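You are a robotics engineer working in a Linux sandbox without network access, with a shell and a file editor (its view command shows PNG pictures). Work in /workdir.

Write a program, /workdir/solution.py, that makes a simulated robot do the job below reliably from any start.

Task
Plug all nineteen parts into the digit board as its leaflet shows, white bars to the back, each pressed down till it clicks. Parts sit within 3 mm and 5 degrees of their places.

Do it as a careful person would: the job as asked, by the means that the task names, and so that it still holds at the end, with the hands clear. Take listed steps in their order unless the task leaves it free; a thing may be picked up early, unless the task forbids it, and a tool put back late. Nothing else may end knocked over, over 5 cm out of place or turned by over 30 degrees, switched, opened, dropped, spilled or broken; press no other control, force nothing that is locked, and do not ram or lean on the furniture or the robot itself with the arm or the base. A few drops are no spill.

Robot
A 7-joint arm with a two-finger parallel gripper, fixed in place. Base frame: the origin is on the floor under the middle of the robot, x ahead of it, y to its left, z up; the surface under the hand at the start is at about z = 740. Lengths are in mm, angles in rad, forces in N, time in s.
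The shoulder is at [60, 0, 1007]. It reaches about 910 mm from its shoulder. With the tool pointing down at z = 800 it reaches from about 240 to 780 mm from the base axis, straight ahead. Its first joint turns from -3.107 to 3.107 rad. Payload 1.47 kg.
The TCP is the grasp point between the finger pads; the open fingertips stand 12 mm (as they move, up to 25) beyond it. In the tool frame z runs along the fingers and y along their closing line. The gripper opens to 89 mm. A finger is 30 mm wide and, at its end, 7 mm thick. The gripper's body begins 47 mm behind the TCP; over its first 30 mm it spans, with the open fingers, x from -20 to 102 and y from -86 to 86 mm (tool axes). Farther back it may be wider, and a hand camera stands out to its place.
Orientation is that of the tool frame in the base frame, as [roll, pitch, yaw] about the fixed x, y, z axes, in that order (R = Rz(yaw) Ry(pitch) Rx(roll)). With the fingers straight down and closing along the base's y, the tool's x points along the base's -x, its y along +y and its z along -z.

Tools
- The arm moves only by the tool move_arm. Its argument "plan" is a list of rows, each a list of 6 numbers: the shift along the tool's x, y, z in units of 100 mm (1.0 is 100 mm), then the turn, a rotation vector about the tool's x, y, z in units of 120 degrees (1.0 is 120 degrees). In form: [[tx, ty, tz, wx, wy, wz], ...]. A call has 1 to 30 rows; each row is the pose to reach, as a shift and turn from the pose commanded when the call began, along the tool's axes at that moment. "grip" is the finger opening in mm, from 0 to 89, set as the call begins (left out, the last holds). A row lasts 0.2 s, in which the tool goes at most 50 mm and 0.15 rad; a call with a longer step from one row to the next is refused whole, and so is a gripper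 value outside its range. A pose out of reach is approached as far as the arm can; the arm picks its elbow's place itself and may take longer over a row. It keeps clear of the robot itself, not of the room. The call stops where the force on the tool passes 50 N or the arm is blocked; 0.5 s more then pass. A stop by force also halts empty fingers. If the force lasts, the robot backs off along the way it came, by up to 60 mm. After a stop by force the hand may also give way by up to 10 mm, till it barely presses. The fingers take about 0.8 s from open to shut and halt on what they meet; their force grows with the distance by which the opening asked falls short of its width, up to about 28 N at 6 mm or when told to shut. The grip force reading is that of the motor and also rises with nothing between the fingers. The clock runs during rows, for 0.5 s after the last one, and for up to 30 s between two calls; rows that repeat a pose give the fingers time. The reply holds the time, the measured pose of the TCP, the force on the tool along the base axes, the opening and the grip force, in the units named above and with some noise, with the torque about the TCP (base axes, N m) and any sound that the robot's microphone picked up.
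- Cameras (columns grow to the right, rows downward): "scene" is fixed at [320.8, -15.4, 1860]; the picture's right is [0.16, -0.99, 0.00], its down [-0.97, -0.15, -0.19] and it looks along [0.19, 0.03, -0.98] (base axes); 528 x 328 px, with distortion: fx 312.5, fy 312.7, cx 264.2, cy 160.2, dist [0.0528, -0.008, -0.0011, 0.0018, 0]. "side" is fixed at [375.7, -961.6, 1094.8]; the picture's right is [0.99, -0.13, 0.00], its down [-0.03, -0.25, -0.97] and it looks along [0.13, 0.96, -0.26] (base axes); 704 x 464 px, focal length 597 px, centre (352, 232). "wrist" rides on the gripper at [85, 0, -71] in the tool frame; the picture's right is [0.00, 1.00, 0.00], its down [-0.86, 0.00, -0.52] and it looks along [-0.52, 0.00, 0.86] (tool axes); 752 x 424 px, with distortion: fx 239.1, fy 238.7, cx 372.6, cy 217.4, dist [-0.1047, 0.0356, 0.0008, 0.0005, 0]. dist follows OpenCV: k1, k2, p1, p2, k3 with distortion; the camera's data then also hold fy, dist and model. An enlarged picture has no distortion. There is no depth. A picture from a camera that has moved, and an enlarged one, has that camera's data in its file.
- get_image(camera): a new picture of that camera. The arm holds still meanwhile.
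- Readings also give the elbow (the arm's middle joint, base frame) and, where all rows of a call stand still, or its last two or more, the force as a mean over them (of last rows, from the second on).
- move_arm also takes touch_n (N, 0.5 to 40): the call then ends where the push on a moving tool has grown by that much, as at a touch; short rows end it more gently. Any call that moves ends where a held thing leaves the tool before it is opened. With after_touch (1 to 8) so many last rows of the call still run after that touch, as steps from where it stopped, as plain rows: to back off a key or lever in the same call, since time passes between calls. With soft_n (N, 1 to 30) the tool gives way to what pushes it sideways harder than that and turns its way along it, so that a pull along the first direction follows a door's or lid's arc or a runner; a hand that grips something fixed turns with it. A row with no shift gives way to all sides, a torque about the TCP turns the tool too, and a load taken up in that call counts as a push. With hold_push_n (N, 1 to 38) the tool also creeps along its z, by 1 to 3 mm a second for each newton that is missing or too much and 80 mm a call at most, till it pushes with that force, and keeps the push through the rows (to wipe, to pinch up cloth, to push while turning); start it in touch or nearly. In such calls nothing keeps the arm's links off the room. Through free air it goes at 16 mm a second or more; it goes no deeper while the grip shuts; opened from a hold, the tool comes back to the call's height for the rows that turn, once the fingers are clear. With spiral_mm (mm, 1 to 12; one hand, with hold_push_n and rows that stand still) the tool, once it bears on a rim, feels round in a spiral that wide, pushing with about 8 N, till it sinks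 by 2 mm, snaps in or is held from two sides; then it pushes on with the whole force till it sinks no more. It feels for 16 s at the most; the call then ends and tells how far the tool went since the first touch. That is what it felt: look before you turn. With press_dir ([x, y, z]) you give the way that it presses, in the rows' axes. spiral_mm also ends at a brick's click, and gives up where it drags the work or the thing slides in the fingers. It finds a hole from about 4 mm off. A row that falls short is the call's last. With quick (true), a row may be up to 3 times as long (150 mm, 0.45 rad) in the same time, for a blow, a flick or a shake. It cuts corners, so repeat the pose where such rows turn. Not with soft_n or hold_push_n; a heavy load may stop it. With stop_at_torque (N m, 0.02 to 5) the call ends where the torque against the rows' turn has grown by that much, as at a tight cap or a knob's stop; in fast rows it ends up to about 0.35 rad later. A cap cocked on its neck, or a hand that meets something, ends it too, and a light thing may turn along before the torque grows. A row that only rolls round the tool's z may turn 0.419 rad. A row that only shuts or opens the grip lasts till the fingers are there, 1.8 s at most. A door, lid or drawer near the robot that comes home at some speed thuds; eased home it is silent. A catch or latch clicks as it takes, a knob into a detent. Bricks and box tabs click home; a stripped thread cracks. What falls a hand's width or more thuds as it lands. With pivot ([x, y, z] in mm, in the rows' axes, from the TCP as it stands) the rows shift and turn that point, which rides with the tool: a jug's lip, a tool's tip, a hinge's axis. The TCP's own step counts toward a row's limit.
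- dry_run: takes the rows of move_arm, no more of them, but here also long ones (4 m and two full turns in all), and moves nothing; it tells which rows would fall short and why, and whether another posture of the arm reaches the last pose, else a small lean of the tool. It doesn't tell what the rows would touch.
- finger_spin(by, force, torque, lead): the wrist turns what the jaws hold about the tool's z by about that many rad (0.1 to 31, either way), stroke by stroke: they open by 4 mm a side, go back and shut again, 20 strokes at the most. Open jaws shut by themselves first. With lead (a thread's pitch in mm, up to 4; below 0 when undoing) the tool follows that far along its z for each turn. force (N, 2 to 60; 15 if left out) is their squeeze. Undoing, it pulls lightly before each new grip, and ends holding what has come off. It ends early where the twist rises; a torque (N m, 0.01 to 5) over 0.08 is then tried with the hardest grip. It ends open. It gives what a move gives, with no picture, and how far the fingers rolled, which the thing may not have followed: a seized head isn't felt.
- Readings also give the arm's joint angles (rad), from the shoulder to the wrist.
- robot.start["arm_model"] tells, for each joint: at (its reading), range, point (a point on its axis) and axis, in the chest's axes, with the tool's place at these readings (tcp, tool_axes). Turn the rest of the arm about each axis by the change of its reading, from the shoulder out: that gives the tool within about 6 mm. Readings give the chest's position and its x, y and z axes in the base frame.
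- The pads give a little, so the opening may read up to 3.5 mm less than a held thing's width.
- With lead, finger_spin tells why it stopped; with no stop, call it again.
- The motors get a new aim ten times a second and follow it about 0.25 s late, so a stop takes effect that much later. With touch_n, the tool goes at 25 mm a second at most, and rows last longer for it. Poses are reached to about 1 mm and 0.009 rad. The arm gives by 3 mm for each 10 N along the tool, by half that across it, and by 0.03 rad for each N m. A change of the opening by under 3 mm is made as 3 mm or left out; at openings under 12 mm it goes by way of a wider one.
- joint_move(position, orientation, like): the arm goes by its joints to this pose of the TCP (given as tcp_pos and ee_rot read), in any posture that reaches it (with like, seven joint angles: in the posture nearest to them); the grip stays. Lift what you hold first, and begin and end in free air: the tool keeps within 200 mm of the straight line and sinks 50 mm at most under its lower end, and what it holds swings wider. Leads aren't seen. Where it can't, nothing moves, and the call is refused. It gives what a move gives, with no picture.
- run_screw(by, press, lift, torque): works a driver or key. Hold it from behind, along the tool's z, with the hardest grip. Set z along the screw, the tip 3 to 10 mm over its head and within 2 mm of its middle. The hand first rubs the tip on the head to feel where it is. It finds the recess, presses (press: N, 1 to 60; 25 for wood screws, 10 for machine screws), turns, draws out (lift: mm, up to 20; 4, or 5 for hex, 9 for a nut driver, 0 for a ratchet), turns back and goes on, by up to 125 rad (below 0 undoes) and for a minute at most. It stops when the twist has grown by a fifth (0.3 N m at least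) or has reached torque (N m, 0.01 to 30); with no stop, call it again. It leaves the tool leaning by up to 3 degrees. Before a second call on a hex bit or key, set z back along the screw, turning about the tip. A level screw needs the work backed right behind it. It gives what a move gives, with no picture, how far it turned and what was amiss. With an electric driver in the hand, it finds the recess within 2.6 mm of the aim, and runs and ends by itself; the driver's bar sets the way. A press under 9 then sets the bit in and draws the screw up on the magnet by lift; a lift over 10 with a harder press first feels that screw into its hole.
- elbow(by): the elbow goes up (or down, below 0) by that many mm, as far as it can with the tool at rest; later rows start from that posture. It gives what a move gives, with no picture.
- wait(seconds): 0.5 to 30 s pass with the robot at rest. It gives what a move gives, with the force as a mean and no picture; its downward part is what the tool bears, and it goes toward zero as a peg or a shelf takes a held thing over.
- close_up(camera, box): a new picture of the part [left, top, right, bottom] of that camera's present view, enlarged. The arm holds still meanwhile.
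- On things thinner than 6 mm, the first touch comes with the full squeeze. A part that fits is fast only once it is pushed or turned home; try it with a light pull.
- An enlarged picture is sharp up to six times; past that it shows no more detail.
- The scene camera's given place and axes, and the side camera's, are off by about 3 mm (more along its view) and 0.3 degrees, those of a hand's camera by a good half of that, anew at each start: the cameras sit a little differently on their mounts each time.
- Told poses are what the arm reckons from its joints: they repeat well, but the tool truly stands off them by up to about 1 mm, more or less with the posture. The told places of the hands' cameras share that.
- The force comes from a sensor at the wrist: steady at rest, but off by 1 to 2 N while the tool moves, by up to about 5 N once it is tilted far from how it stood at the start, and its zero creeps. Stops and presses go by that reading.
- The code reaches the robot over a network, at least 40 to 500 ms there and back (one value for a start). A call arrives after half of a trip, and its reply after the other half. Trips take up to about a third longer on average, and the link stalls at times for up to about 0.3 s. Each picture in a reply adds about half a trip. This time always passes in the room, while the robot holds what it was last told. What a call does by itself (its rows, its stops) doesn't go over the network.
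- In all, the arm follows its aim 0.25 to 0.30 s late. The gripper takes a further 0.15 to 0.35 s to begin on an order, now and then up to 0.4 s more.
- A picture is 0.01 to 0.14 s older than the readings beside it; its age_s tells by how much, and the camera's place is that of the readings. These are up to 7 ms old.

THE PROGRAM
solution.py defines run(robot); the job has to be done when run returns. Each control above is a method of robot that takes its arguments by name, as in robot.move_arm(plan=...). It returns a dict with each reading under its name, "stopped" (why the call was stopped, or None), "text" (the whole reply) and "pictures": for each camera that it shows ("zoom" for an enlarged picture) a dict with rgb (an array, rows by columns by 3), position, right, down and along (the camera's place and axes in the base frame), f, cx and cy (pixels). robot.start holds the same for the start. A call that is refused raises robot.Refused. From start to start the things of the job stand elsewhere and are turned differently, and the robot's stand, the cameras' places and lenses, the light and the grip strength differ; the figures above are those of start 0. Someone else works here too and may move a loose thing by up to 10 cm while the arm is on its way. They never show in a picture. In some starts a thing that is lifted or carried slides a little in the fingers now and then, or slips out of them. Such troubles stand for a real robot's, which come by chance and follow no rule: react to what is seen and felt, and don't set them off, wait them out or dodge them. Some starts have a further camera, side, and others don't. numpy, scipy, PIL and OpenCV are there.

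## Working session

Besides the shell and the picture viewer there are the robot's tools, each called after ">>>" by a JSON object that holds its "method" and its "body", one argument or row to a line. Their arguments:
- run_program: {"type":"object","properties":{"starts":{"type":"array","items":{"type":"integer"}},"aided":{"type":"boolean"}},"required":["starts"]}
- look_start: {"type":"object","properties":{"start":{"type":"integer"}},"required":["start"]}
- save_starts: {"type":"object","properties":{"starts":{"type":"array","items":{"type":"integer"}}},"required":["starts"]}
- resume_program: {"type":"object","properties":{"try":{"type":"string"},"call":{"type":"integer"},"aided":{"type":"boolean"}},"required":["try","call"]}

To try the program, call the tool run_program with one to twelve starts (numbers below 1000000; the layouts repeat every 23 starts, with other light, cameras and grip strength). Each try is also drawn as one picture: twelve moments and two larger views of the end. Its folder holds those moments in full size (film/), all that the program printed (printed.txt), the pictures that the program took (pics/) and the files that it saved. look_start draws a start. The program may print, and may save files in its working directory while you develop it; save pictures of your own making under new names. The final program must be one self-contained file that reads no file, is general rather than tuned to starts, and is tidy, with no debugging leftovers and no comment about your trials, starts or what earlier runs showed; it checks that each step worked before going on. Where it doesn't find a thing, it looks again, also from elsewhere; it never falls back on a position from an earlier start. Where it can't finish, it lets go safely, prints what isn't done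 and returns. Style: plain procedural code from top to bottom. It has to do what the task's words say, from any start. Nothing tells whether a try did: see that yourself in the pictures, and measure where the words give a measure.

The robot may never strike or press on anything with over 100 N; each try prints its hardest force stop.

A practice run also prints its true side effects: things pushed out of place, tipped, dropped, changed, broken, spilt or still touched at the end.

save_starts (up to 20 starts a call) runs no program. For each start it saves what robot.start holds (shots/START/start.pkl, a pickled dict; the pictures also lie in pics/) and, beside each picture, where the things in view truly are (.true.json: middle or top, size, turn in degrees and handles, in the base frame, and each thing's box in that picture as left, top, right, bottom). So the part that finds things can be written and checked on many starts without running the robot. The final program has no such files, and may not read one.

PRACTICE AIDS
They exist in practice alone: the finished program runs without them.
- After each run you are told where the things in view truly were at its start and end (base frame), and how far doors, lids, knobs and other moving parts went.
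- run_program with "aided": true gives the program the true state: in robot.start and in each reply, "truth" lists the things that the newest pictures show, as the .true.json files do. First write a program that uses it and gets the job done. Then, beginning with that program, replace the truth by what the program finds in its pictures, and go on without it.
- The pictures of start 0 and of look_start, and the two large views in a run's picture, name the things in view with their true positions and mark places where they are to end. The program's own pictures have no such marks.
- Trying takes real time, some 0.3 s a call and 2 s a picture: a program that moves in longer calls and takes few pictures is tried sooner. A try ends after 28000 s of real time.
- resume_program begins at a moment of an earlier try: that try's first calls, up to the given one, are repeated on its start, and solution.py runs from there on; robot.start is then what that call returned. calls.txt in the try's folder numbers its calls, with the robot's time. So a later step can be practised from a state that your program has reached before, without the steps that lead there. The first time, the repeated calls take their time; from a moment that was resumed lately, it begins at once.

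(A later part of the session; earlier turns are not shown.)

```bash
cd /workdir; cat src/50_board.py src/55_survey.py
```

```text
# ---------------------------------------------------------------- the board and the calibration

def dark_spots(view, height, radius=2.1):
    """Pixels in the middle of dark round spots that could be holes in a level surface."""
    size = radius * view.focal / np.linalg.norm(on_level(view, view.centre, height) - view.frame[:3, 3])
    light = view.rgb.max(2)
    disc = cv2.getStructuringElement(cv2.MORPH_ELLIPSE, (2 * int(2.2 * size) + 5,) * 2)
    ground = cv2.morphologyEx(cv2.GaussianBlur(light, (0, 0), 1), cv2.MORPH_CLOSE, disc)
    dark = cv2.GaussianBlur(light, (0, 0), 0.7) < 0.42 * ground
    _, _, stats, middles = cv2.connectedComponentsWithStats(dark.astype(np.uint8))
    width, tall, area = stats[:, 2:].T
    round_ones = (np.maximum(width, tall) < 1.7 * np.minimum(width, tall)) & (area > 0.6 * width * tall)
    return middles[round_ones & (area > 0.8 * size ** 2) & (area < 7 * size ** 2) & in_picture(view, middles, 2 * size)]


def match_pattern(spots, pattern, yaws, tolerance=4.0):
    """The level pose that lays most of the pattern on the spots, and how many that are."""
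    best, tree = (np.eye(4), 0), cKDTree(spots)
    for yaw in yaws:
        turned = pattern @ turn("z", yaw).T
        offsets = (spots[:, None] - turned[::1 + len(pattern) // 6]).reshape(-1, 3)
        distances = tree.query(offsets[:, None] + turned, distance_upper_bound=tolerance)[0]
        counts = np.maximum(1 - (distances / tolerance) ** 4, 0).sum(1)
        if counts.max() > best[1]:
            best = pose(turn("z", yaw), offsets[counts.argmax()]), counts.max()
    return best


def socket_sightings(view, board, tolerance):
    """The sockets that a view shows, and their pixels."""
    pixels = dark_spots(view, board[2, 3])
    distances, nearest = cKDTree(carry(board, SOCKETS)).query(on_level(view, pixels, board[2, 3]))
    return SOCKETS[nearest[distances < tolerance]], pixels[distances < tolerance]


def camera_offset(views):
    """How far the camera's told places are shifted in the base frame against the tool's readings."""
    rows = [np.hstack([view.tool[:3, :3], np.eye(3)]) for view in views] + [np.eye(3, 6, 3) * [[0.1], [0.1], [0.7]]]
    gaps = [view.told[:3, 3] - view.tool[:3, 3] for view in views] + [np.zeros(3)]
    return np.linalg.lstsq(np.vstack(rows), np.concatenate(gaps), rcond=None)[0][3:]


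def calibrate(views, board):
    """Fits the board's pose and the camera's error to the sockets seen from all sides."""
    def placed(values):
        arm.camera_error = nudged(np.eye(4), values[:6])
        for view in views:
            view.frame = corrected(view.told)
        return nudged(board, [*values[6:9], 0, 0, values[9]])

    def misses(values):
        frame = placed(values)
        errors = [(project(view, carry(frame, sockets)) - pixels).ravel() for view, (sockets, pixels) in zip(views, seen)]
        return np.concatenate(errors + [values[:3] / 2, values[3:6] / 0.004])

    values = np.zeros(10)
    for tolerance in (5.0, 2.0):
        frame = placed(values)
        seen = [socket_sightings(view, frame, tolerance) for view in views]
        values = least_squares(misses, values, loss="soft_l1", f_scale=0.5, x_scale="jac").x
    bench.board = placed(values)
    bench.table = bench.board[2, 3] - BOARD_HEIGHT


def paper_white(views):
    """The colour of the board's paper, against which all colours are judged."""
    points = carry(bench.board, [(x, y, 0) for x in range(-100, 101, 5) for y in range(-155, 156, 5)])
    colours = np.vstack([sample(view.rgb, project(view, points))[in_picture(view, project(view, points))] for view in views])
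    colours = colours[colours.max(1) < 248]
    white = np.median(colours[colours.sum(1) > np.percentile(colours.sum(1), 40)], 0)
    return white * 140 / white[1]


def find_board():
    """Looks over the table till the sockets' pattern shows, then measures it from several sides; gives those views."""
    views, height = [], bench.table + BOARD_HEIGHT
    for x, y in product((580, 430, 700), (50, -200, 300)):
        for view in look(np.array([x, y, height]), 330, 215, from_above, (0,)):
            spots = on_level(view, dark_spots(view, height), height)
            board, count = match_pattern(spots, SOCKETS, np.arange(-40, 40.1, 1.0)) if len(spots) > 20 else (None, 0)
            if count > 22:
                views = [view]
        if views:
            break
    else:
        return []
    for yaw, sight in ((0, (0, 0, 1)), (80, (0, 0.3, 0.95)), (-80, (0, -0.3, 0.95)), (0, (-0.5, 0, 0.85)), (0, (0.4, 0, 0.9))):
        views += look(board[:3, 3], 250, 215, lambda sights: 5 * length(sights - sight), (yaw,))
    arm.camera_offset = camera_offset(views)
    calibrate(views, shifted(board, -arm.camera_offset))
    bench.white = paper_white(views)
    return views


# ---------------------------------------------------------------- the things on the table

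def find_racks(views):
    """The two wooden racks, which lie loose on either side of the board."""
    racks = []
    for side in (-1, 1):
        steps = [(x, side * y, -BOARD_HEIGHT, 0, 0, yaw) for x, y, yaw in
                 product(range(-90, 101, 24), range(230, 370, 20), np.radians(range(-24, 25, 8)))]
        poses = nudged(bench.board, steps)
        near = facing(views, poses[:, :3, 3].mean(0), fixed_boxes()[1:2], size=200, most=4)
        if near:
            frame = best_covers("rack", poses, near, np.array([6, 6, 0, 0, 0, 0.03]), keep=4)[0]
            frame = refine("rack", frame, near, (9, 9, 0.01, 1e-4, 1e-4, 0.1), (10, 8, 5, 3, 2, 1.5))
            racks += [frame] * int(agreement("rack", frame, near)[0] > 0.4)
    return racks


def find_leaflets(views):
    """The leaflets behind the board, found by the bright edge on which each stands; they lean back."""
    xs, ys = np.arange(150.0, 270, 2), np.arange(-560.0, 700, 4)
    points = carry(bench.board, np.stack(np.meshgrid(xs, ys, -BOARD_HEIGHT, indexing="ij"), -1)[:, :, 0])
    steps = np.full((len(views),) + points.shape[:2], np.nan)
    for step, view in zip(steps, views):
        pixels = project(view, points)
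        light = np.where(in_picture(view, pixels), sample(log_colour(view), pixels).min(-1), np.nan)
        step[2:-2] = (light[4:] - light[:-4]) * ndimage.maximum_filter1d(sample(colour_map(view, "paper"), pixels), 3, 0)[4:]
    rise = np.nansum(steps, 0) / np.maximum(np.isfinite(steps).sum(0), 1)
    rise = ndimage.maximum_filter1d(rise, 3, 0)
    runs, count = ndimage.label(ndimage.binary_closing(ndimage.median_filter(rise, (1, 15)) > 0.2, np.ones((1, 17))))
    leaflets = []
    for label in range(1, count + 1):
        rows, columns = np.nonzero(runs == label)
        spot = carry(bench.board, (xs[rows].mean() + 10, ys[columns].mean(), -BOARD_HEIGHT))
        if np.ptp(ys[columns]) > 150 and distance_to(spot, leaflets) > 5:
            slope, foot = np.polyfit(ys[columns], xs[rows], 1)
            frame = bench.board @ pose(turn("z", -np.degrees(slope)) @ turn("y", 22), (foot - 1, 0, -BOARD_HEIGHT))
            leaflets.append(box(frame, (0, ys[columns].min() - 6, -20), (120, ys[columns].max() + 6, 320)))
    return leaflets


def find_clutter(views, low, high):
    """Boxes round whatever else lies on the table."""
    axes = np.arange(low[0], high[0], 3.0), np.arange(low[1], high[1], 3.0), bench.table + 7
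    points = np.stack(np.meshgrid(*axes, indexing="ij"), -1)[:, :, 0]
    known = fixed_boxes()[1:] + [solid for part in bench.parts for solid in part_boxes(part.kind, part.frame)]
    shares, _ = vote(views, points, ["thing"], known)
    blobs, count = ndimage.label(ndimage.binary_opening((shares[0] > 0.7) & (distance_to(points, known) > 4), np.ones((3, 3))))
    boxes = []
    for label in range(1, count + 1):
        middle, size, yaw = cv2.minAreaRect(points[blobs == label][:, :2].astype(np.float32))
        half = np.array(size) / 2 + 3
        if half.max() < 160:
            boxes.append(box(pose(turn("z", yaw), (*middle, bench.table)), (*-half, -20), (*half, 18)))
    return boxes


def survey(board_views=()):
    """Looks over the whole bench and lists what is there; with earlier views of the bare board, it calibrates anew."""
    set_grip(89)
    views, jitter = [], dice.uniform(-30, 30, 2)
    for x, ys in ((-260, (-270, 0, 270)), (-110, (380, 125, -125, -380)), (40, (-270, 0, 270)), (180, (380, 125, -125, -380))):
        for y in ys:
            views += look(carry(bench.board, (x + jitter[0], y + jitter[1], -BOARD_HEIGHT)), 340, 215, from_above, (0, -25, 25))
        if not bench.leaflets and x > 0:
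            bench.leaflets = find_leaflets(views)
    if board_views:
        calibrate(board_views + views, bench.board)
    read_survey(views)


def read_survey(views):
    low, high = bench.board[:2, 3] - (400, 520), bench.board[:2, 3] + (340, 520)
    bench.leaflets, bench.racks = find_leaflets(views), []
    bench.racks = find_racks(views)
    bench.parts = find_parts(views, low, high, kinds_left(), [part for part in bench.parts if part.quality > LIKELY], [])
    bench.clutter, bench.stale = find_clutter(views, low, high), False


def inspect(part):
    """Measures a part and its neighbours from close by, from two to four sides; gives it anew, or None if it isn't there."""
    set_grip(89)
    point, distance = part.middle, 230 if is_large(part.kind) else 200
    solids = boxes_near(point, fixed_boxes()[1:] + loose_boxes(part), 150)
    samples = point + np.array(list(product((-9, 0, 9), (-9, 0, 9), (-2, 5))))
    views, failures = [], part.failures

    def costs(sights):
        blocked = np.array([hidden(samples, point + distance * sight, solids).mean() for sight in sights])
        if not views:
            return 3 * blocked + from_above(sights)
        apart = length(sights[:, None] - [unit(view.frame[:3, 3] - point) for view in views]).min(1)
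        return 3 * blocked + 5 * np.maximum(0.55 - apart, 0) + dice.uniform(0, 0.2, len(sights))

    for _ in range(4):
        views += look(point, distance, 160 if is_large(part.kind) else 130, costs)
        if len(views) > 1:
            part = read_close_ups(part, point, views)
            if part is None or part.quality > SURE:
                break
    if len(views) < 2:
        failures.append(np.eye(4))
        raise Setback("the part can't be seen from two sides")
    if part:
        part.failures = failures
    return part


def read_close_ups(part, point, views):
    """Brings the list of parts up to date round the point that the views aim at; gives the best one of a part's kind."""
    shown = [old for old in bench.parts if old is part or (length(old.middle - point) < 55 and len(showing(views, old.middle)) > 1)]
    others = [old for old in bench.parts if not any(old is one for one in shown)]
    kinds = [part.kind] + [kind for kind in kinds_left() if kind not in (part.kind, "black")]
    guesses = [part] + [old for old in shown if old is not part and old.quality > LIKELY]
    found = find_parts(views, point[:2] - 60, point[:2] + 60, kinds, guesses, [old for old in others if old.quality > LIKELY])
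    for new, old in product(found, shown):
        if length(new.middle - old.middle) < 15:
            new.failures = old.failures
    bench.parts = found + [old for old in others if all(length(old.middle - new.middle) > 15 for new in found)]
    bench.clutter = [solid for solid in bench.clutter if all(distance_to(new.middle, [solid]) > 4 for new in found)]
    return max((new for new in found if new.kind == part.kind and length(new.middle - point) < 40), default=None,
               key=lambda new: new.quality - length(new.middle - point) / 100)


def kinds_left():
    plugged = [kind for kind, _ in bench.plugged]
    wanted = [place[0] for place in PLACES]
    return [kind for kind in dict.fromkeys(wanted) if wanted.count(kind) > plugged.count(kind)]
```

```bash
cd /workdir; cat src/60_plan.py
```

```text
# ---------------------------------------------------------------- choosing a grasp

def facing_pads(kind, axis):
    """For fingers closing along an axis of the part: their width, the middle, and the points that pads can bear on."""
    size, pins, top = KINDS[kind]
    if axis == 2:
        width = PIN_LENGTH + size[2] + top[3]
        return width, np.array([0, 0, width / 2 - PIN_LENGTH]), np.array([(a, b + c, 0) for a, b in pins for c in (-2, 2)])
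    points, normals, _ = box_faces(*part_boxes(kind)[0][1:], 2.0, inset=True)
    return size[axis], body_middle(kind), points[normals[:, axis] > 0] - body_middle(kind)


@lru_cache(None)
def grasp_table(kind, axis):
    """Poses of the tool in the part's frame for one closing axis: poses, turn numbers, costs and overhangs.

    The overhang is how far above its seat the part is when the fingers just clear the board.
    """
    width, middle, bearing = facing_pads(kind, axis)
    stride = 2.5 if is_large(kind) else 1.0
    offsets = stride * np.array([(side, 0, depth) for side in np.arange(-12, 12.1, 1.5) for depth in range(-10, 11)])
    offsets = offsets[offsets[:, 2] < 14]
    closing, first = np.eye(3)[axis], np.eye(3)[(axis + 1) % 3]
    rows = []
    for number, angle in enumerate(range(0, 360, 5)):
        along = turn("xyz"[axis], angle) @ first
        rotation = np.column_stack([np.cross(closing, along), closing, along])
        local = (bearing @ rotation)[None] - offsets[:, None]
        covered = (abs(local[..., 0]) < 14) & (local[..., 2] < -1) & (local[..., 2] > -30)
        area = 60.0 * covered.all(1) if axis == 2 else 4.0 * covered.sum(1)
        lever = length((covered[..., None] * (bearing @ rotation)[:, ::2]).sum(1) / np.maximum(covered.sum(1), 1)[:, None])
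        costs = (250 if is_large(kind) else 110) / np.maximum(area, 1) + 0.03 * lever + (0.4, 0, 4)[axis]
        tools = pose(rotation, middle + (offsets - finger_tip(width) * UP) @ rotation.T)
        overhang = np.maximum(1.5 - carry(tools, finger_skin(width, 50))[..., 2].min(1), 0)
        rows.append([column[area >= (110 if is_large(kind) else 48)] for column in (tools, np.full(len(area), number), costs, overhang)])
    return [np.concatenate(column) for column in zip(*rows)]


@lru_cache(None)
def closing_points(width, gap):
    """Points on the ends of the fingers, open and shut."""
    reach = finger_tip(width) - finger_tip(width + 2 * gap)
    opened, shut = finger_skin(width + 2 * gap, 7.5) + max(reach, 0) * UP, finger_skin(width, 7.5)
    points = np.vstack([opened, shut[(shut[:, 2] > finger_tip(width) - 1) | (abs(shut[:, 1]) < width / 2 + 1)]])
    return points[points[:, 2] > finger_tip(width) - 30]


def crowding(tools, points, margin, fixed, loose):
    """The cost of coming close to things with these points of the tool: infinite for fixed ones, high for loose ones."""
    placed = carry(tools, points)
    hard = distance_to(placed, fixed, margin + 2).min(1) - margin
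    soft = distance_to(placed, loose, margin + 2).min(1) - margin
    return (np.where(hard < 0, np.inf, 0.35 * (2 - hard) ** 2) + 0.5 * (2 - np.maximum(soft, 0)) + (soft < 0) * (14 - soft))


def hand_cost(tools, width, loose):
    """The cost of the hand's body being at each pose, with the postures from which it comes down there."""
    costs, angles = crowding(tools, hand_skin(width, 13), 4.0, fixed_boxes(), loose), np.zeros((len(tools), 7))
    clear = np.isfinite(costs)
    if clear.any():
        angles[clear], strain = reaching(tools[clear], np.vstack([finger_skin(width, 50), 45 * UP]))
        costs[clear] += strain
    return costs, angles


def approach(tools):
    """The way up from a grasp that keeps the part between the fingers."""
    closing = tools[..., :3, 1]
    return unit(UP - closing * closing[..., 2:])


def possible_grasps(part, gap, others):
    """The grasps that fit round a part where it lies among other loose things, the best of each direction."""
    fixed, loose = (boxes_near(part.middle, boxes, 90) for boxes in (fixed_boxes(), others))
    grasps = []
    for axis in range(2 if is_large(part.kind) else 3):
        width = facing_pads(part.kind, axis)[0]
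        tools, turns, costs, overhang = grasp_table(part.kind, axis)
        tools = part.frame @ tools
        usable = tools[:, 2, 2] < -np.cos(np.radians(56))
        usable[usable] = carry(tools[usable], finger_skin(width, 50))[..., 2].min(1) > bench.table
        if not usable.any():
            continue
        tools, turns, costs, overhang = (column[usable] for column in (tools, turns, costs, overhang))
        costs = costs + crowding(tools, closing_points(width, gap), 0.6, fixed, loose) + 1 + tools[:, 2, 2]
        order = np.argsort(costs + 0.12 * np.minimum(overhang, 8.5))
        best = order[np.unique((2 * turns + (overhang > 8.5))[order], return_index=True)[1]]
        best = np.repeat(best[np.isfinite(costs[best])], 2)
        if not len(best):
            continue
        both = tools[best] @ pose(turn("z", 180 * np.arange(len(best))))
        above = shifted(both, 14 * approach(both))
        extra, angles = hand_cost(both, width + 2 * gap, others)
        extra += 0.3 * crowding(above, closing_points(width, gap), 0.6, fixed, loose)
        extra += sum(5.0 * (angle_between(both, failed) < 22) for failed in part.failures)
        grasps += [SimpleNamespace(tool=tool, angles=posture, cost=cost, overhang=short, width=width, opening=width + 2 * gap,
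                                   held=np.linalg.inv(tool) @ part.frame, pluggable=axis < 2 and short <= 8.5)
                   for tool, posture, cost, short in zip(both, angles, costs[best] + extra, overhang[best]) if np.isfinite(cost)]
    return grasps


def free_spots(part):
    """Three places on the table in front of the board with the most room round them."""
    spots = carry(bench.board, [(x, y, 8 - BOARD_HEIGHT) for x in range(-245, -160, 15) for y in range(-300, 301, 15)])
    spots = spots[abs(spots[:, 1]) < 330]
    costs = 0.03 * length(spots - part.middle) - distance_to(spots, fixed_boxes()[1:] + loose_boxes(part), 75)
    chosen = []
    for _ in range(3):
        chosen.append(spots[costs.argmin()] - 8 * UP)
        costs = costs + 40 * (length(spots - chosen[-1]) < 70)
    return chosen


def resting_goals(part, seats=()):
    """Poses on the free table for a part, priced by how well it can be plugged in once it has settled there."""
    if is_large(part.kind):
        rests = [(turn("z", yaw), 0) for yaw in range(0, 360, 45)]
        rests += [(turn("y", 90) @ turn("z", roll), 4) for roll in range(0, 360, 90)]
    else:
        rests = [(turn("y", 90) @ turn("z", roll), 4 * (roll % 180 > 0)) for roll in (0, 180, 48, -48, 132, -132)]
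        rests += [(turn("y", 45) @ turn("z", roll), 4) for roll in (0, 180)]
    goals, loose = [], loose_boxes(part)
    for spot, heading in product(free_spots(part), (65, 90, 115, -65, -90, -115)):
        facing_way = turn("z", np.degrees(np.arctan2(*(spot - arm.points[0])[1::-1])) + heading)
        turned = pose([facing_way @ rotation for rotation, _ in rests])
        points = carry(turned, part_skin(part.kind))
        frames = shifted(turned, spot - np.column_stack([points[..., :2].mean(1), points[..., 2].min(1)]))
        later = 3 + 0.1 * (40 - distance_to(spot + facing_way @ (140, 0, 25), fixed_boxes()[1:] + loose, 40))
        if seats and not is_large(part.kind):
            move = best_move(part, possible_grasps(new_part(part.kind, frames[0], SURE), 4.5, loose), seats)
            later = min(move.cost, 15) if move else 15
        price = 2.5 + later + len(part.failures) + 0.05 * (60 - distance_to(spot + 8 * UP, loose, 60))
        goals += [(frame, price + extra + dice.uniform(0, max(len(part.failures) - 1, 0.01))) for frame, (_, extra) in zip(frames, rests)]
    return goals


def seats_of(kind, seat):
    return [seat] if is_large(kind) else [seat, seat @ pose(turn("z", 180))]


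def releasing(goals, held, width):
    """The tool's poses that bring a held part to its goals, lifted till the fingers clear the surface; and the lifts."""
    tools = goals @ np.linalg.inv(held)
    surface = np.where(distance_to(goals[:, :3, 3], fixed_boxes()[1:2]) < 1, bench.board[2, 3], bench.table)
    lifts = np.maximum(surface + 1.5 - carry(tools, closing_points(width, 5))[..., 2].min(1), 0)
    return shifted(tools, lifts[:, None] * UP), lifts


def release_cost(tools, width, loose):
    fingers = np.vstack([finger_skin(width, 7.5), finger_skin(width + 10, 7.5)])
    return crowding(tools, fingers, 0.6, fixed_boxes()[2:], loose) + hand_cost(tools, width + 10, loose)[0]


def best_move(part, grasps, goals):
    """The cheapest pair of a grasp and a goal, or None; goals without a price are seats."""
    frames, prices = (np.array(column) for column in zip(*goals))
    options = []
    for grasp in grasps:
        tools, lifts = releasing(frames, grasp.held, grasp.width)
        slant = np.degrees(np.arccos(unit(carry(np.linalg.inv(grasp.held), arm.camera[:3, 3]))[2]))
        awkward = 0.6 * (1 + tools[:, 2, 2]) + 0.05 * max(0, slant - 40) if is_large(part.kind) else 0.1 * max(0, slant - 40)
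        costs = grasp.cost + prices + 0.12 * lifts + (prices == 0) * (awkward + 0.03 * max(0, 16 - slant))
        usable = (tools[:, 2, 2] < -np.cos(np.radians(63))) & np.where(prices == 0, grasp.pluggable, lifts < 14)
        options += [(costs[k], grasp, k, tools[k]) for k in np.flatnonzero(usable)]
    options.sort(key=lambda option: option[0])
    best = None
    for first in range(0, min(len(options), 600), 40):
        batch = options[first:first + 40]
        if best and batch[0][0] > best.cost - 0.5:
            break
        for width in {grasp.width for _, grasp, _, _ in batch}:
            alike = [option for option in batch if option[1].width == width]
            extras = release_cost(np.array([option[3] for option in alike]), width, loose_boxes(part))
            for (cost, grasp, k, _), extra in zip(alike, extras):
                if cost + extra < (best.cost if best else np.inf):
                    best = SimpleNamespace(cost=cost + extra, grasp=grasp, goal=frames[k], plugs=prices[k] == 0)
    return best


def plan_move(part, seats):
    """The best grasp for a part and where to take it: to one of the seats, or else to the free table."""
    grasps = possible_grasps(part, 4.5, loose_boxes(part))
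    if min((grasp.cost for grasp in grasps), default=99) > 6:
        grasps += possible_grasps(part, 2.5, loose_boxes(part))
    seats = [(seat, 0) for seat in seats]
    move = best_move(part, grasps, seats) if seats else None
    if grasps and (move is None or move.cost > 5.5):
        move = best_move(part, grasps, seats + resting_goals(part, seats))
    return move


def fingertip_poses(part):
    """Poses of the tool with the shut fingertips on top of a part, their postures and costs; the best first."""
    leans = np.array([turn("z", heading) @ turn("y", lean) @ turn("z", roll) @ DOWN for heading in range(0, 360, 15)
                      for lean in (0, 12, 25, 38, 50) for roll in range(0, 360 if lean else 1, 90)])
    tips = carry(pose(leans), finger_skin(0, 7.5))
    lowest = tips[..., 2:] < tips[..., 2:].min(1, keepdims=True) + 0.2
    top = part.middle + (60 - first_hit(part.middle + 60 * UP, -UP, part_boxes(part.kind, part.frame))) * UP
    tools = pose(leans, top - (tips * lowest).sum(1) / lowest.sum(1))
    costs, angles = hand_cost(tools, 0, loose_boxes(part))
    costs += crowding(tools, finger_skin(0, 7.5), 1.0, fixed_boxes(), loose_boxes(part)) + 6 * (1 + tools[:, 2, 2])
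    costs += sum(3.0 * (angle_between(tools, failed) < 22) for failed in part.failures)
    return [(tools[k], angles[k], costs[k]) for k in np.argsort(costs)[:12] if np.isfinite(costs[k])]


def plan_drag(part):
    """How to draw a part that is hard to grasp into the open, under the fingertips; None if there is no way."""
    fixed, loose, pressings = fixed_boxes(), loose_boxes(part), fingertip_poses(part)
    surface, shares = carry(part.frame, part_skin(part.kind)), np.linspace(0, 1, 13)[1:, None]
    sides = surface[surface[:, 2] > surface[:, 2].min() + 2.5]
    ways = np.array([turn("z", heading) @ (reach, 0, 0) for reach in (25, 45, 70, 100, 140) for heading in range(0, 360, 10)])
    swept = sides + (ways[:, None] * shares)[:, :, None]
    rubbing = np.maximum(min(distance_to(sides, fixed).min(), 2) - distance_to(swept, fixed, 2).min((1, 2)), 0)
    costs = (length(ways) / 25 + 2 * rubbing ** 2 + 4 * (distance_to(swept, loose, 2).min((1, 2)) < 0)
             + 6 * (distance_to(surface + ways[:, None], fixed).min(1) > 3) + dice.uniform(0, 0.5 * len(part.failures), len(ways))
             - distance_to(swept[:, -1], fixed[1:] + loose, 25).min(1) / 6 + from_stand(part.middle + ways) / 50)
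    costs[rubbing >= 2] = np.inf
    best, shortlist = None, (np.argsort(costs.reshape(5, 36))[:, :3] + 36 * np.arange(5)[:, None]).ravel()
    for index in shortlist[np.isfinite(costs[shortlist])] if pressings else ():
        tools = np.array([shifted(tool, ways[index] * shares[2::3]) for tool, _, _ in pressings]).reshape(-1, 4, 4)
        clear = hand_cost(tools, 0, [])[0] + crowding(tools, finger_skin(0, 7.5), 1.0, fixed, [])
        totals = costs[index] + clear.reshape(len(pressings), -1).max(1) + [cost for _, _, cost in pressings]
        moved = new_part(part.kind, shifted(part.frame, ways[index]), part.quality)
        cost = totals.min() + min([15] + [grasp.cost for grasp in possible_grasps(moved, 4.5, loose)])
        if cost < (best.cost if best else np.inf):
            tool, angles, _ = pressings[totals.argmin()]
            best = SimpleNamespace(cost=cost, tool=tool, angles=angles, way=ways[index])
    return best
```

```bash
cd /workdir; cat src/70_work.py; cat dev/debug.py
```

```text
# ---------------------------------------------------------------- handling a part

def forget(part):
    bench.parts = [other for other in bench.parts if other is not part]


def close_in(part, tool, angles, width):
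    """Brings the hand just above a pose at a part, and takes a last look that the part is still there."""
    part.failures.append(tool)
    set_grip(width)
    travel(shifted(tool, 30 * approach(tool)), angles)
    views = facing([photograph(part.middle, 125)], part.middle, fixed_boxes() + loose_boxes(part), margin=0)
    fill, visible = agreement(part.kind, part.frame, views) if views else (1, 0)
    if visible > 0.3 and fill + edge_support(part.kind, part.frame, views) < 0.6 and len(part.failures) < 5:
        raise Setback("the part isn't where it was")


def pick_up(part, grasp):
    close_in(part, grasp.tool, grasp.angles, grasp.opening)
    glide(grasp.tool, 4, touch_n=4)
    if length(arm.pose[:3, 3] - grasp.tool[:3, 3]) > 3:
        raise Setback("the fingers met something on the way down")
    set_grip(grasp.width - 9)
    if abs(arm.width - grasp.width) > 3:
        set_grip(max(grasp.opening, arm.width + 6))
        raise Setback("the fingers didn't close on the part as planned")
    frame = np.linalg.inv(arm.pose) @ part.frame
    frame = pose(grasp.held[:3, :3], (frame[0, 3], grasp.held[1, 3], frame[2, 3]))
    arm.held = SimpleNamespace(kind=part.kind, frame=frame, width=arm.width, failures=part.failures)
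    forget(part)
    rise(12)


def drag(part, plan):
    """Presses the shut fingertips lightly on a part and draws it along the table."""
    close_in(part, plan.tool, plan.angles, 0)
    glide(shifted(plan.tool, 8 * UP), 5, touch_n=4)
    glide(shifted(plan.tool, -4 * UP), 1.5, touch_n=2.5)
    start = arm.pose
    if abs(start[2, 3] - plan.tool[2, 3]) > 3.5:
        raise Setback("the fingertips didn't come down on the part")
    glide(shifted(start, -1.5 * UP), 1)
    glide(shifted(arm.aim, plan.way), 4, touch_n=15)
    part.frame = shifted(part.frame, (arm.pose - start)[:3, 3] * (1, 1, 0))
    part.middle = carry(part.frame, body_middle(part.kind))
    rise(12)


def fit_held(view):
    """How the held part sits between the pads, and a grade for that.

    Faces seen at a grazing angle mirror the board and are left out; with only one in full view the tilt is taken as known.
    """
    kind, frame = arm.held.kind, arm.pose @ arm.held.frame
    middle, view.hand, view.grazing, view.rim = body_middle(kind), [], 0.2, 0.3
    views = facing([view], carry(frame, middle), [], margin=-30)
    sight = unit(carry(np.linalg.inv(frame), view.frame[:3, 3]) - middle)
    along, closing = np.outer(sight, sight), np.outer(arm.held.frame[1, :3], arm.held.frame[1, :3])
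    tilting = 2e-4 * (abs(sight).max() < 0.96 and not is_large(kind))
    slack = block_diag(4 * np.eye(3) - 3.3 * along, 1e-4 * along + 1e-5 * np.eye(3) + tilting * closing)
    options = []
    for depth in (0, 0, 0, -3, 3):
        shifts = depth * sight + dice.normal(size=(300, 3)) @ (np.eye(3) - along) * np.linspace(0, 5, 300)[:, None]
        starts = frame @ pose(position=shifts)
        fit = refine(kind, starts[np.subtract(*coverage(kind, starts, views)).argmax()], views, slack, (2.5, 2, 1.5, 1, 0.8))
        grade = edge_support(kind, fit, views) + agreement(kind, fit, views)[0]
        options.append((grade - 0.012 * length(carry(fit, middle) - carry(frame, middle)), fit))
    quality, fit = max(options, key=lambda option: option[0])
    arm.dbg = [options[0][0], quality]
    return np.linalg.inv(arm.pose) @ fit, quality


def measure_held():
    """Measures the held part's pose anew; gives the picture."""
    held = arm.held
    view = photograph(carry(arm.pose @ held.frame, body_middle(held.kind)), 170 if is_large(held.kind) else 115)
    frame, quality = fit_held(view)
    if quality > 0.8:
        held.frame = frame
    return view


def socket_error(view):
    """How far the sockets in a picture are from where the board's pose has them."""
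    sockets, pixels = socket_sightings(view, bench.board, 2.5)
    errors = on_level(view, pixels, bench.board[2, 3]) - carry(bench.board, sockets)
    return np.median(errors, 0) if len(errors) > 1 else np.zeros(3)


def let_go():
    """Opens the fingers and draws them back along the part's sides."""
    arm.held = None
    set_grip(arm.width + 10)
    glide(shifted(arm.aim, 32 * approach(arm.aim)), 10)


def is_over(frame, seat, tolerance):
    """Whether a part stands upright over its seat, with the pins at least part way in."""
    return (length(frame[:2, 3] - seat[:2, 3]) < tolerance and angle_between(frame, seat) < 3 * tolerance
            and frame[2, 3] - seat[2, 3] < PIN_LENGTH - 2)


def insert(seat):
    """Feels the held part's pins into their sockets and lets go; they slide most of the way in by themselves."""
    held, width, hover = arm.held, round(arm.held.width), (PIN_LENGTH + 7) * UP
    travel(shifted(seat, hover + 20 * UP) @ np.linalg.inv(held.frame))
    closing, hand = arm.aim[:3, 1], np.vstack([hand_skin(width + 10, 13), finger_skin(width + 10, 7.5)])
    for along, across in ((0, 0), (0, 0), (2.5, 0), (-2.5, 0), (0, 2), (0, -2), (5, 0), (-5, 0)):
        goal = shifted(seat, socket_error(measure_held()) + along * np.cross(closing, UP) + across * closing)
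        (tool,), (lift,) = releasing(goal[None], held.frame, width)
        tool = shifted(tool, max(0, 3 - lift) * UP)
        if lift > 10.5 or tool[2, 2] > -np.cos(np.radians(67)) or distance_to(carry(tool, hand), fixed_boxes()).min() < 0:
            raise Setback("the part sits too badly in the fingers")
        above = shifted(goal, hover) @ np.linalg.inv(held.frame)
        if glide(above, 5, touch_n=5):
            bench.stale = True
            raise Setback("something is in the way on the board")
        glide(tool, 2.5, touch_n=6)
        if arm.pose[2, 3] - tool[2, 3] < max(1.2, 8 - max(lift, 3)):
            measure_held()
            if is_over(arm.pose @ held.frame, goal, 2.5):
                let_go()
                return
        glide(above, 7)
    raise Setback("the pins don't find the sockets")


def press_home(kind, seat, seen):
    """Presses a part down with the fingertips, on either side of its resistor, button or chip, till it clicks.

    A part that was seen standing in its sockets may have clicked before.
    """
    top = KINDS[kind][0][2] + (KINDS[kind][2][3] if kind == "display" else 0)
    seated = seat @ pose(DOWN, (0, 0, top + finger_tip(18)))
    rise()
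    set_grip(18)
    travel(shifted(seated, 15 * UP))
    glide(shifted(seated, -4 * UP), 2, touch_n=2.5)
    home = False
    for force in (25, 34) if -2 < arm.pose[2, 3] - seated[2, 3] < 11 else ():
        reply = command(arm.robot.move_arm, arm.aim, plan=[[0.0] * 6] * 8, hold_push_n=force, soft_n=3)
        clicked = any(sound in reply["text"] for sound in ("snap", "click"))
        home = abs(arm.pose[2, 3] - seated[2, 3]) < (2.2 if clicked else 1.5 * (seen and force > 30))
        if home:
            break
    command(arm.robot.move_arm, shifted(arm.aim, 50 * UP), plan=[[0, 0, -0.1 * k, 0, 0, 0] for k in (1, 2, 3, 5)])
    if not home:
        raise Setback("the part didn't click home")


def set_down():
    """Lowers the held part till it touches, lets go, and notes where it lies."""
    held = arm.held
    drop = carry(arm.aim, moving_points())[:, 2].min() - bench.table
    glide(shifted(arm.aim, -drop * UP), 3, touch_n=3)
    bench.parts.append(new_part(held.kind, arm.pose @ held.frame, SURE, held.failures))
    let_go()


def lay_down(goal):
    """Puts the held part on the free table."""
    (tool,), _ = releasing(goal[None], arm.held.frame, round(arm.held.width))
    travel(shifted(tool, 14 * UP))
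    set_down()


def make_safe():
    """After a setback: puts down what the fingers still hold, on the free table if it can, and lifts the hand clear."""
    for attempt in range(6):
        try:
            rise(20)
            held = arm.held
            if not held:
                return
            part = new_part(held.kind, arm.pose @ held.frame, SURE, held.failures + [arm.pose] * attempt)
            grasp = SimpleNamespace(held=held.frame, width=round(held.width), cost=0, pluggable=False)
            move = best_move(part, [grasp], resting_goals(part))
            if move and attempt < 4:
                lay_down(move.goal)
            else:
                if attempt < 5:
                    travel(pose(DOWN, free_spots(part)[0] + 80 * UP))
                set_down()
        except Setback as setback:
            print(f"While clearing the hand: {setback}.")


# ---------------------------------------------------------------- the job

def next_part(kind):
    """The part to handle next: one that lies on the board, else the likeliest and nearest of the wanted kind."""
    def rank(part):
        return (len(part.failures) / 2 - 3 * over_board(part.middle, -5) - 3 * min(part.quality, SURE)
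                + length(part.middle - arm.pose[:3, 3]) / 600)

    strays = [part for part in bench.parts if over_board(part.middle, -5) and len(part.failures) < 6
              and part.quality > (LIKELY if part.kind == "black" else 1.3)]
    return min(strays + [part for part in bench.parts if part.kind == kind], default=None, key=rank)


def advance(part, seats):
    """Takes a part into one of the seats, or at least to where that will be easier; tells whether it is in."""
    move = plan_move(part, seats)
    if move is None or move.grasp.cost > 8 + 2 * len(part.failures):
        plan = plan_drag(part)
        if plan:
            drag(part, plan)
            return False
    if move is None:
        part.failures.append(np.eye(4))
        raise Setback("no grasp fits")
    pick_up(part, move.grasp)
    if move.plugs:
        insert(move.goal)
    else:
        lay_down(move.goal)
    return move.plugs


def fill_place(kind, seat):
    """Finds a part of this kind, plugs it in and presses it home; tells whether that worked."""
    seats, surveys = seats_of(kind, seat), 0
    for _ in range(30):
        try:
            if bench.stale or next_part(kind) is None:
                surveys += 1
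                if surveys > 5:
                    break
                survey()
            candidate = next_part(kind)
            part = candidate and inspect(candidate)
            if part is None or part.quality < LIKELY - 0.1:
                forget(part)
                bench.stale = candidate is None or (over_board(candidate.middle, 0) and candidate.quality > LIKELY)
                continue
            seen = part.kind == kind and any(is_over(part.frame, one, 2) for one in seats) and len(part.failures) % 3 < 2
            if seen or advance(part, seats if part.kind == kind else []):
                forget(part)
                standing = new_part(kind, seat, SURE, part.failures * seen + [np.eye(4)] * seen)
                bench.parts.append(standing)
                press_home(kind, seat, seen)
                forget(standing)
                bench.plugged.append((kind, seat))
                return True
        except Setback as setback:
            print(f"Trying again with the {kind} part: {setback}.")
            make_safe()
    return False


def check_board():
    """Looks at the board from above, and strikes off the parts that aren't where they were plugged in."""
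    set_grip(89)
    views = [view for y in (-80, 80) for view in look(carry(bench.board, (0, y, 0)), 280, 215, from_above)]
    for entry in list(bench.plugged):
        kind, seat = entry
        near = facing(views, carry(seat, body_middle(kind)), [], most=1)
        if near and agreement(kind, seat, near)[0] + edge_support(kind, seat, near) < 0.5:
            bench.plugged, bench.stale = [other for other in bench.plugged if other is not entry], True


def places_left():
    seats = [(kind, bench.board @ pose(position=(x, y, 0))) for kind, x, y in PLACES]
    return [(kind, seat) for kind, seat in seats if not any(np.allclose(seat, frame) for _, frame in bench.plugged)]


def run(robot):
    vars(bench).update(table=TABLE_GUESS, leaflets=[], racks=[], plugged=[], parts=[], clutter=[], stale=True)
    learn_arm(robot)
    views = find_board()
    if not views:
        print("Not done: the digit board wasn't found, so nothing is plugged in.")
        return
    survey(views)
    for _ in range(2):
        for kind, seat in places_left():
            fill_place(kind, seat)
        check_board()
        if not places_left():
            break
    for kind, seat in places_left():
        print(f"Not done: the {kind} part at {seat[:2, 3].round()}.")


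# ---- dev hooks
import time as _time, pickle as _pk, os as _os
np.set_printoptions(suppress=True, precision=2, linewidth=200)
_T={}
_BUDGET=dict(pics=330)
class _Over(BaseException): pass
def _wrap(name, after=None):
    f=globals()[name]
    def g(*a,**k):
        t=_time.process_time()
        try: r=f(*a,**k)
        finally: _T[name]=_T.get(name,0)+_time.process_time()-t
        if after: after(r,*a,**k)
        return r
    globals()[name]=g
def _pre(name,f0):
    f=globals()[name]
    def g(*a,**k): f0(*a,**k); return f(*a,**k)
    globals()[name]=g
_N={'calls':0,'pics':0,'n':0}
_W=_time.time()
_command=command
def command(control,target,**k):
    try: r=_command(control,target,**k)
    except Setback as e:
        if 'refused' in str(e): print('   REFUSED',str(e)[20:60],target[:3,3].round(),np.array(k.get('like',[])),'from',arm.pose[:3,3].round(),arm.angles)
        else: _N['calls']+=1; print('   SLIP',arm.width,arm.pose[:3,3])
        raise
    _N['calls']+=1; _N['t']=r['t']
    if r['stopped'] and 'as much as was asked' not in r['stopped']: print('   STOP',r['stopped'][:90],r['tcp_pos'],r['ft_force'])
    elif not r['stopped'] and 'hold_push_n' not in k and length(arm.pose[:3,3]-target[:3,3])>3: print('   SHORT',target[:3,3],r['tcp_pos'],r['ft_force'],r['joint angles'],[l for l in r['text'].split('\n') if ': ' not in l[:18]][:2])
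    if 'touch_n' in k and r['stopped']: print('   touch',k['touch_n'],'off',arm.pose[:3,3]-target[:3,3],r['ft_force'])
    if 'hold_push_n' in k: print('   press',k['hold_push_n'],round(arm.pose[2,3]-_N.get('seated',0),1),r['ft_force'],r['width'],any(x in r['text'] for x in ('snap','click')))
    _h=[l for l in r['text'].split('\n') if l.startswith('heard')]
    if _h and 'hold_push_n' not in k: print('   ',_h)
    return r
def _pic(v,*a):
    v.index=_N['pics']; _N['pics']+=1
    if _N['pics']>_BUDGET['pics']: raise _Over
_wrap('photograph',_pic)
def _slim(v): return dict(index=v.index,told=v.told,hand=v.hand,tool=v.tool)
def _dump(tag,**k):
    _N['n']+=1; _pk.dump(dict(bench=dict(vars(bench)),error=arm.camera_error,offset=arm.camera_offset,pose=arm.pose,held=arm.held,camera=arm.camera,**k),open(f"d{_N['n']:03d}_{tag}.pkl",'wb')); return _N['n']
_pre('read_survey',lambda views:_dump('survey',views=[_slim(v) for v in views]))
_pre('read_close_ups',lambda part,point,views:_dump('close',part=part,point=point,views=[_slim(v) for v in views]))
_pre('plan_move',lambda part,seats:_dump('plan',part=part,seats=seats,angles=arm.angles))
_pre('fill_place',lambda kind,seat:print(f"== {kind} {carry(np.linalg.inv(bench.board),seat[:3,3])[:2].round()} t={_N.get('t')} call {_N['calls']+_N['pics']} pic {_N['pics']} wall {_time.time()-_W:.0f}"))
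_wrap('find_board',lambda r:print('board',bench.board[:3,3],round(np.degrees(bench.board[1,0]),2),arm.camera_offset,arm.camera_error[:3,3],bench.white))
_wrap('read_survey',lambda r,v:print(f"  survey d{_N['n']}",len(v),len(bench.racks),len(bench.leaflets),len(bench.clutter),' '.join(f'{p.kind[:3]}{p.quality:.1f}' for p in bench.parts)))
_wrap('read_close_ups',lambda r,p,pt,v:print(f"  close d{_N['n']} {len(v)}v {p.kind} {p.middle.round()} q{p.quality:.2f} ->",r and f'{r.middle.round(1)} q{r.quality:.2f} up{r.frame[2,:3]}'))
def _plan(r,p,s):
    if r is None: print('  plan none'); return
    g=r.grasp; t=r.goal@np.linalg.inv(g.held)
    print(f"  plan d{_N['n']} {'plug' if r.plugs else 'stage'} cost {r.cost:.1f} ({g.cost:.1f}) w{g.width} o{g.opening} lean {np.degrees(np.arccos(min(1,-g.tool[2,2]))):.0f}/{np.degrees(np.arccos(min(1,-t[2,2]))):.0f} over {g.overhang:.1f}",'' if r.plugs else r.goal[:3,3].round())
_wrap('plan_move',_plan)
_mh=measure_held
def measure_held():
    old=arm.held.frame; v=_mh(); d=np.linalg.inv(old)@arm.held.frame
    n=_dump('held',views=[_slim(v)],old=old)
    print(f'  held d{n}',d[:3,3],np.degrees(Rotation.from_matrix(d[:3,:3]).as_rotvec()),np.array(arm.dbg),'w',arm.width,'sockets',socket_error(v)[:2]); return v
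_pre('press_home',lambda kind,seat,seen:_N.update(seated=seat[2,3]+KINDS[kind][0][2]+(KINDS[kind][2][3] if kind=='display' else 0)+finger_tip(18)))
_wrap('plan_drag',lambda r,p:print('  dragplan',r and f'cost {r.cost:.1f} way {r.way.round()} lean {np.degrees(np.arccos(min(1,-r.tool[2,2]))):.0f}'))
_pre('trace',lambda t,a:print('  trace',t[:3,3].round()))
_pre('check_board',lambda:print('== check',len(bench.plugged)))
_wrap('measure_held'); _wrap('travel'); _wrap('viewpoints')
_run=run
def run(robot):
    print('wall start',_W)
    try: _run(robot)
    except _Over: print('OVER BUDGET')
    finally: print('END',len(bench.plugged),_N,{k:round(v) for k,v in _T.items()},'wall',_time.time()-_W,'rss',__import__('resource').getrusage(0).ru_maxrss//1024)
```

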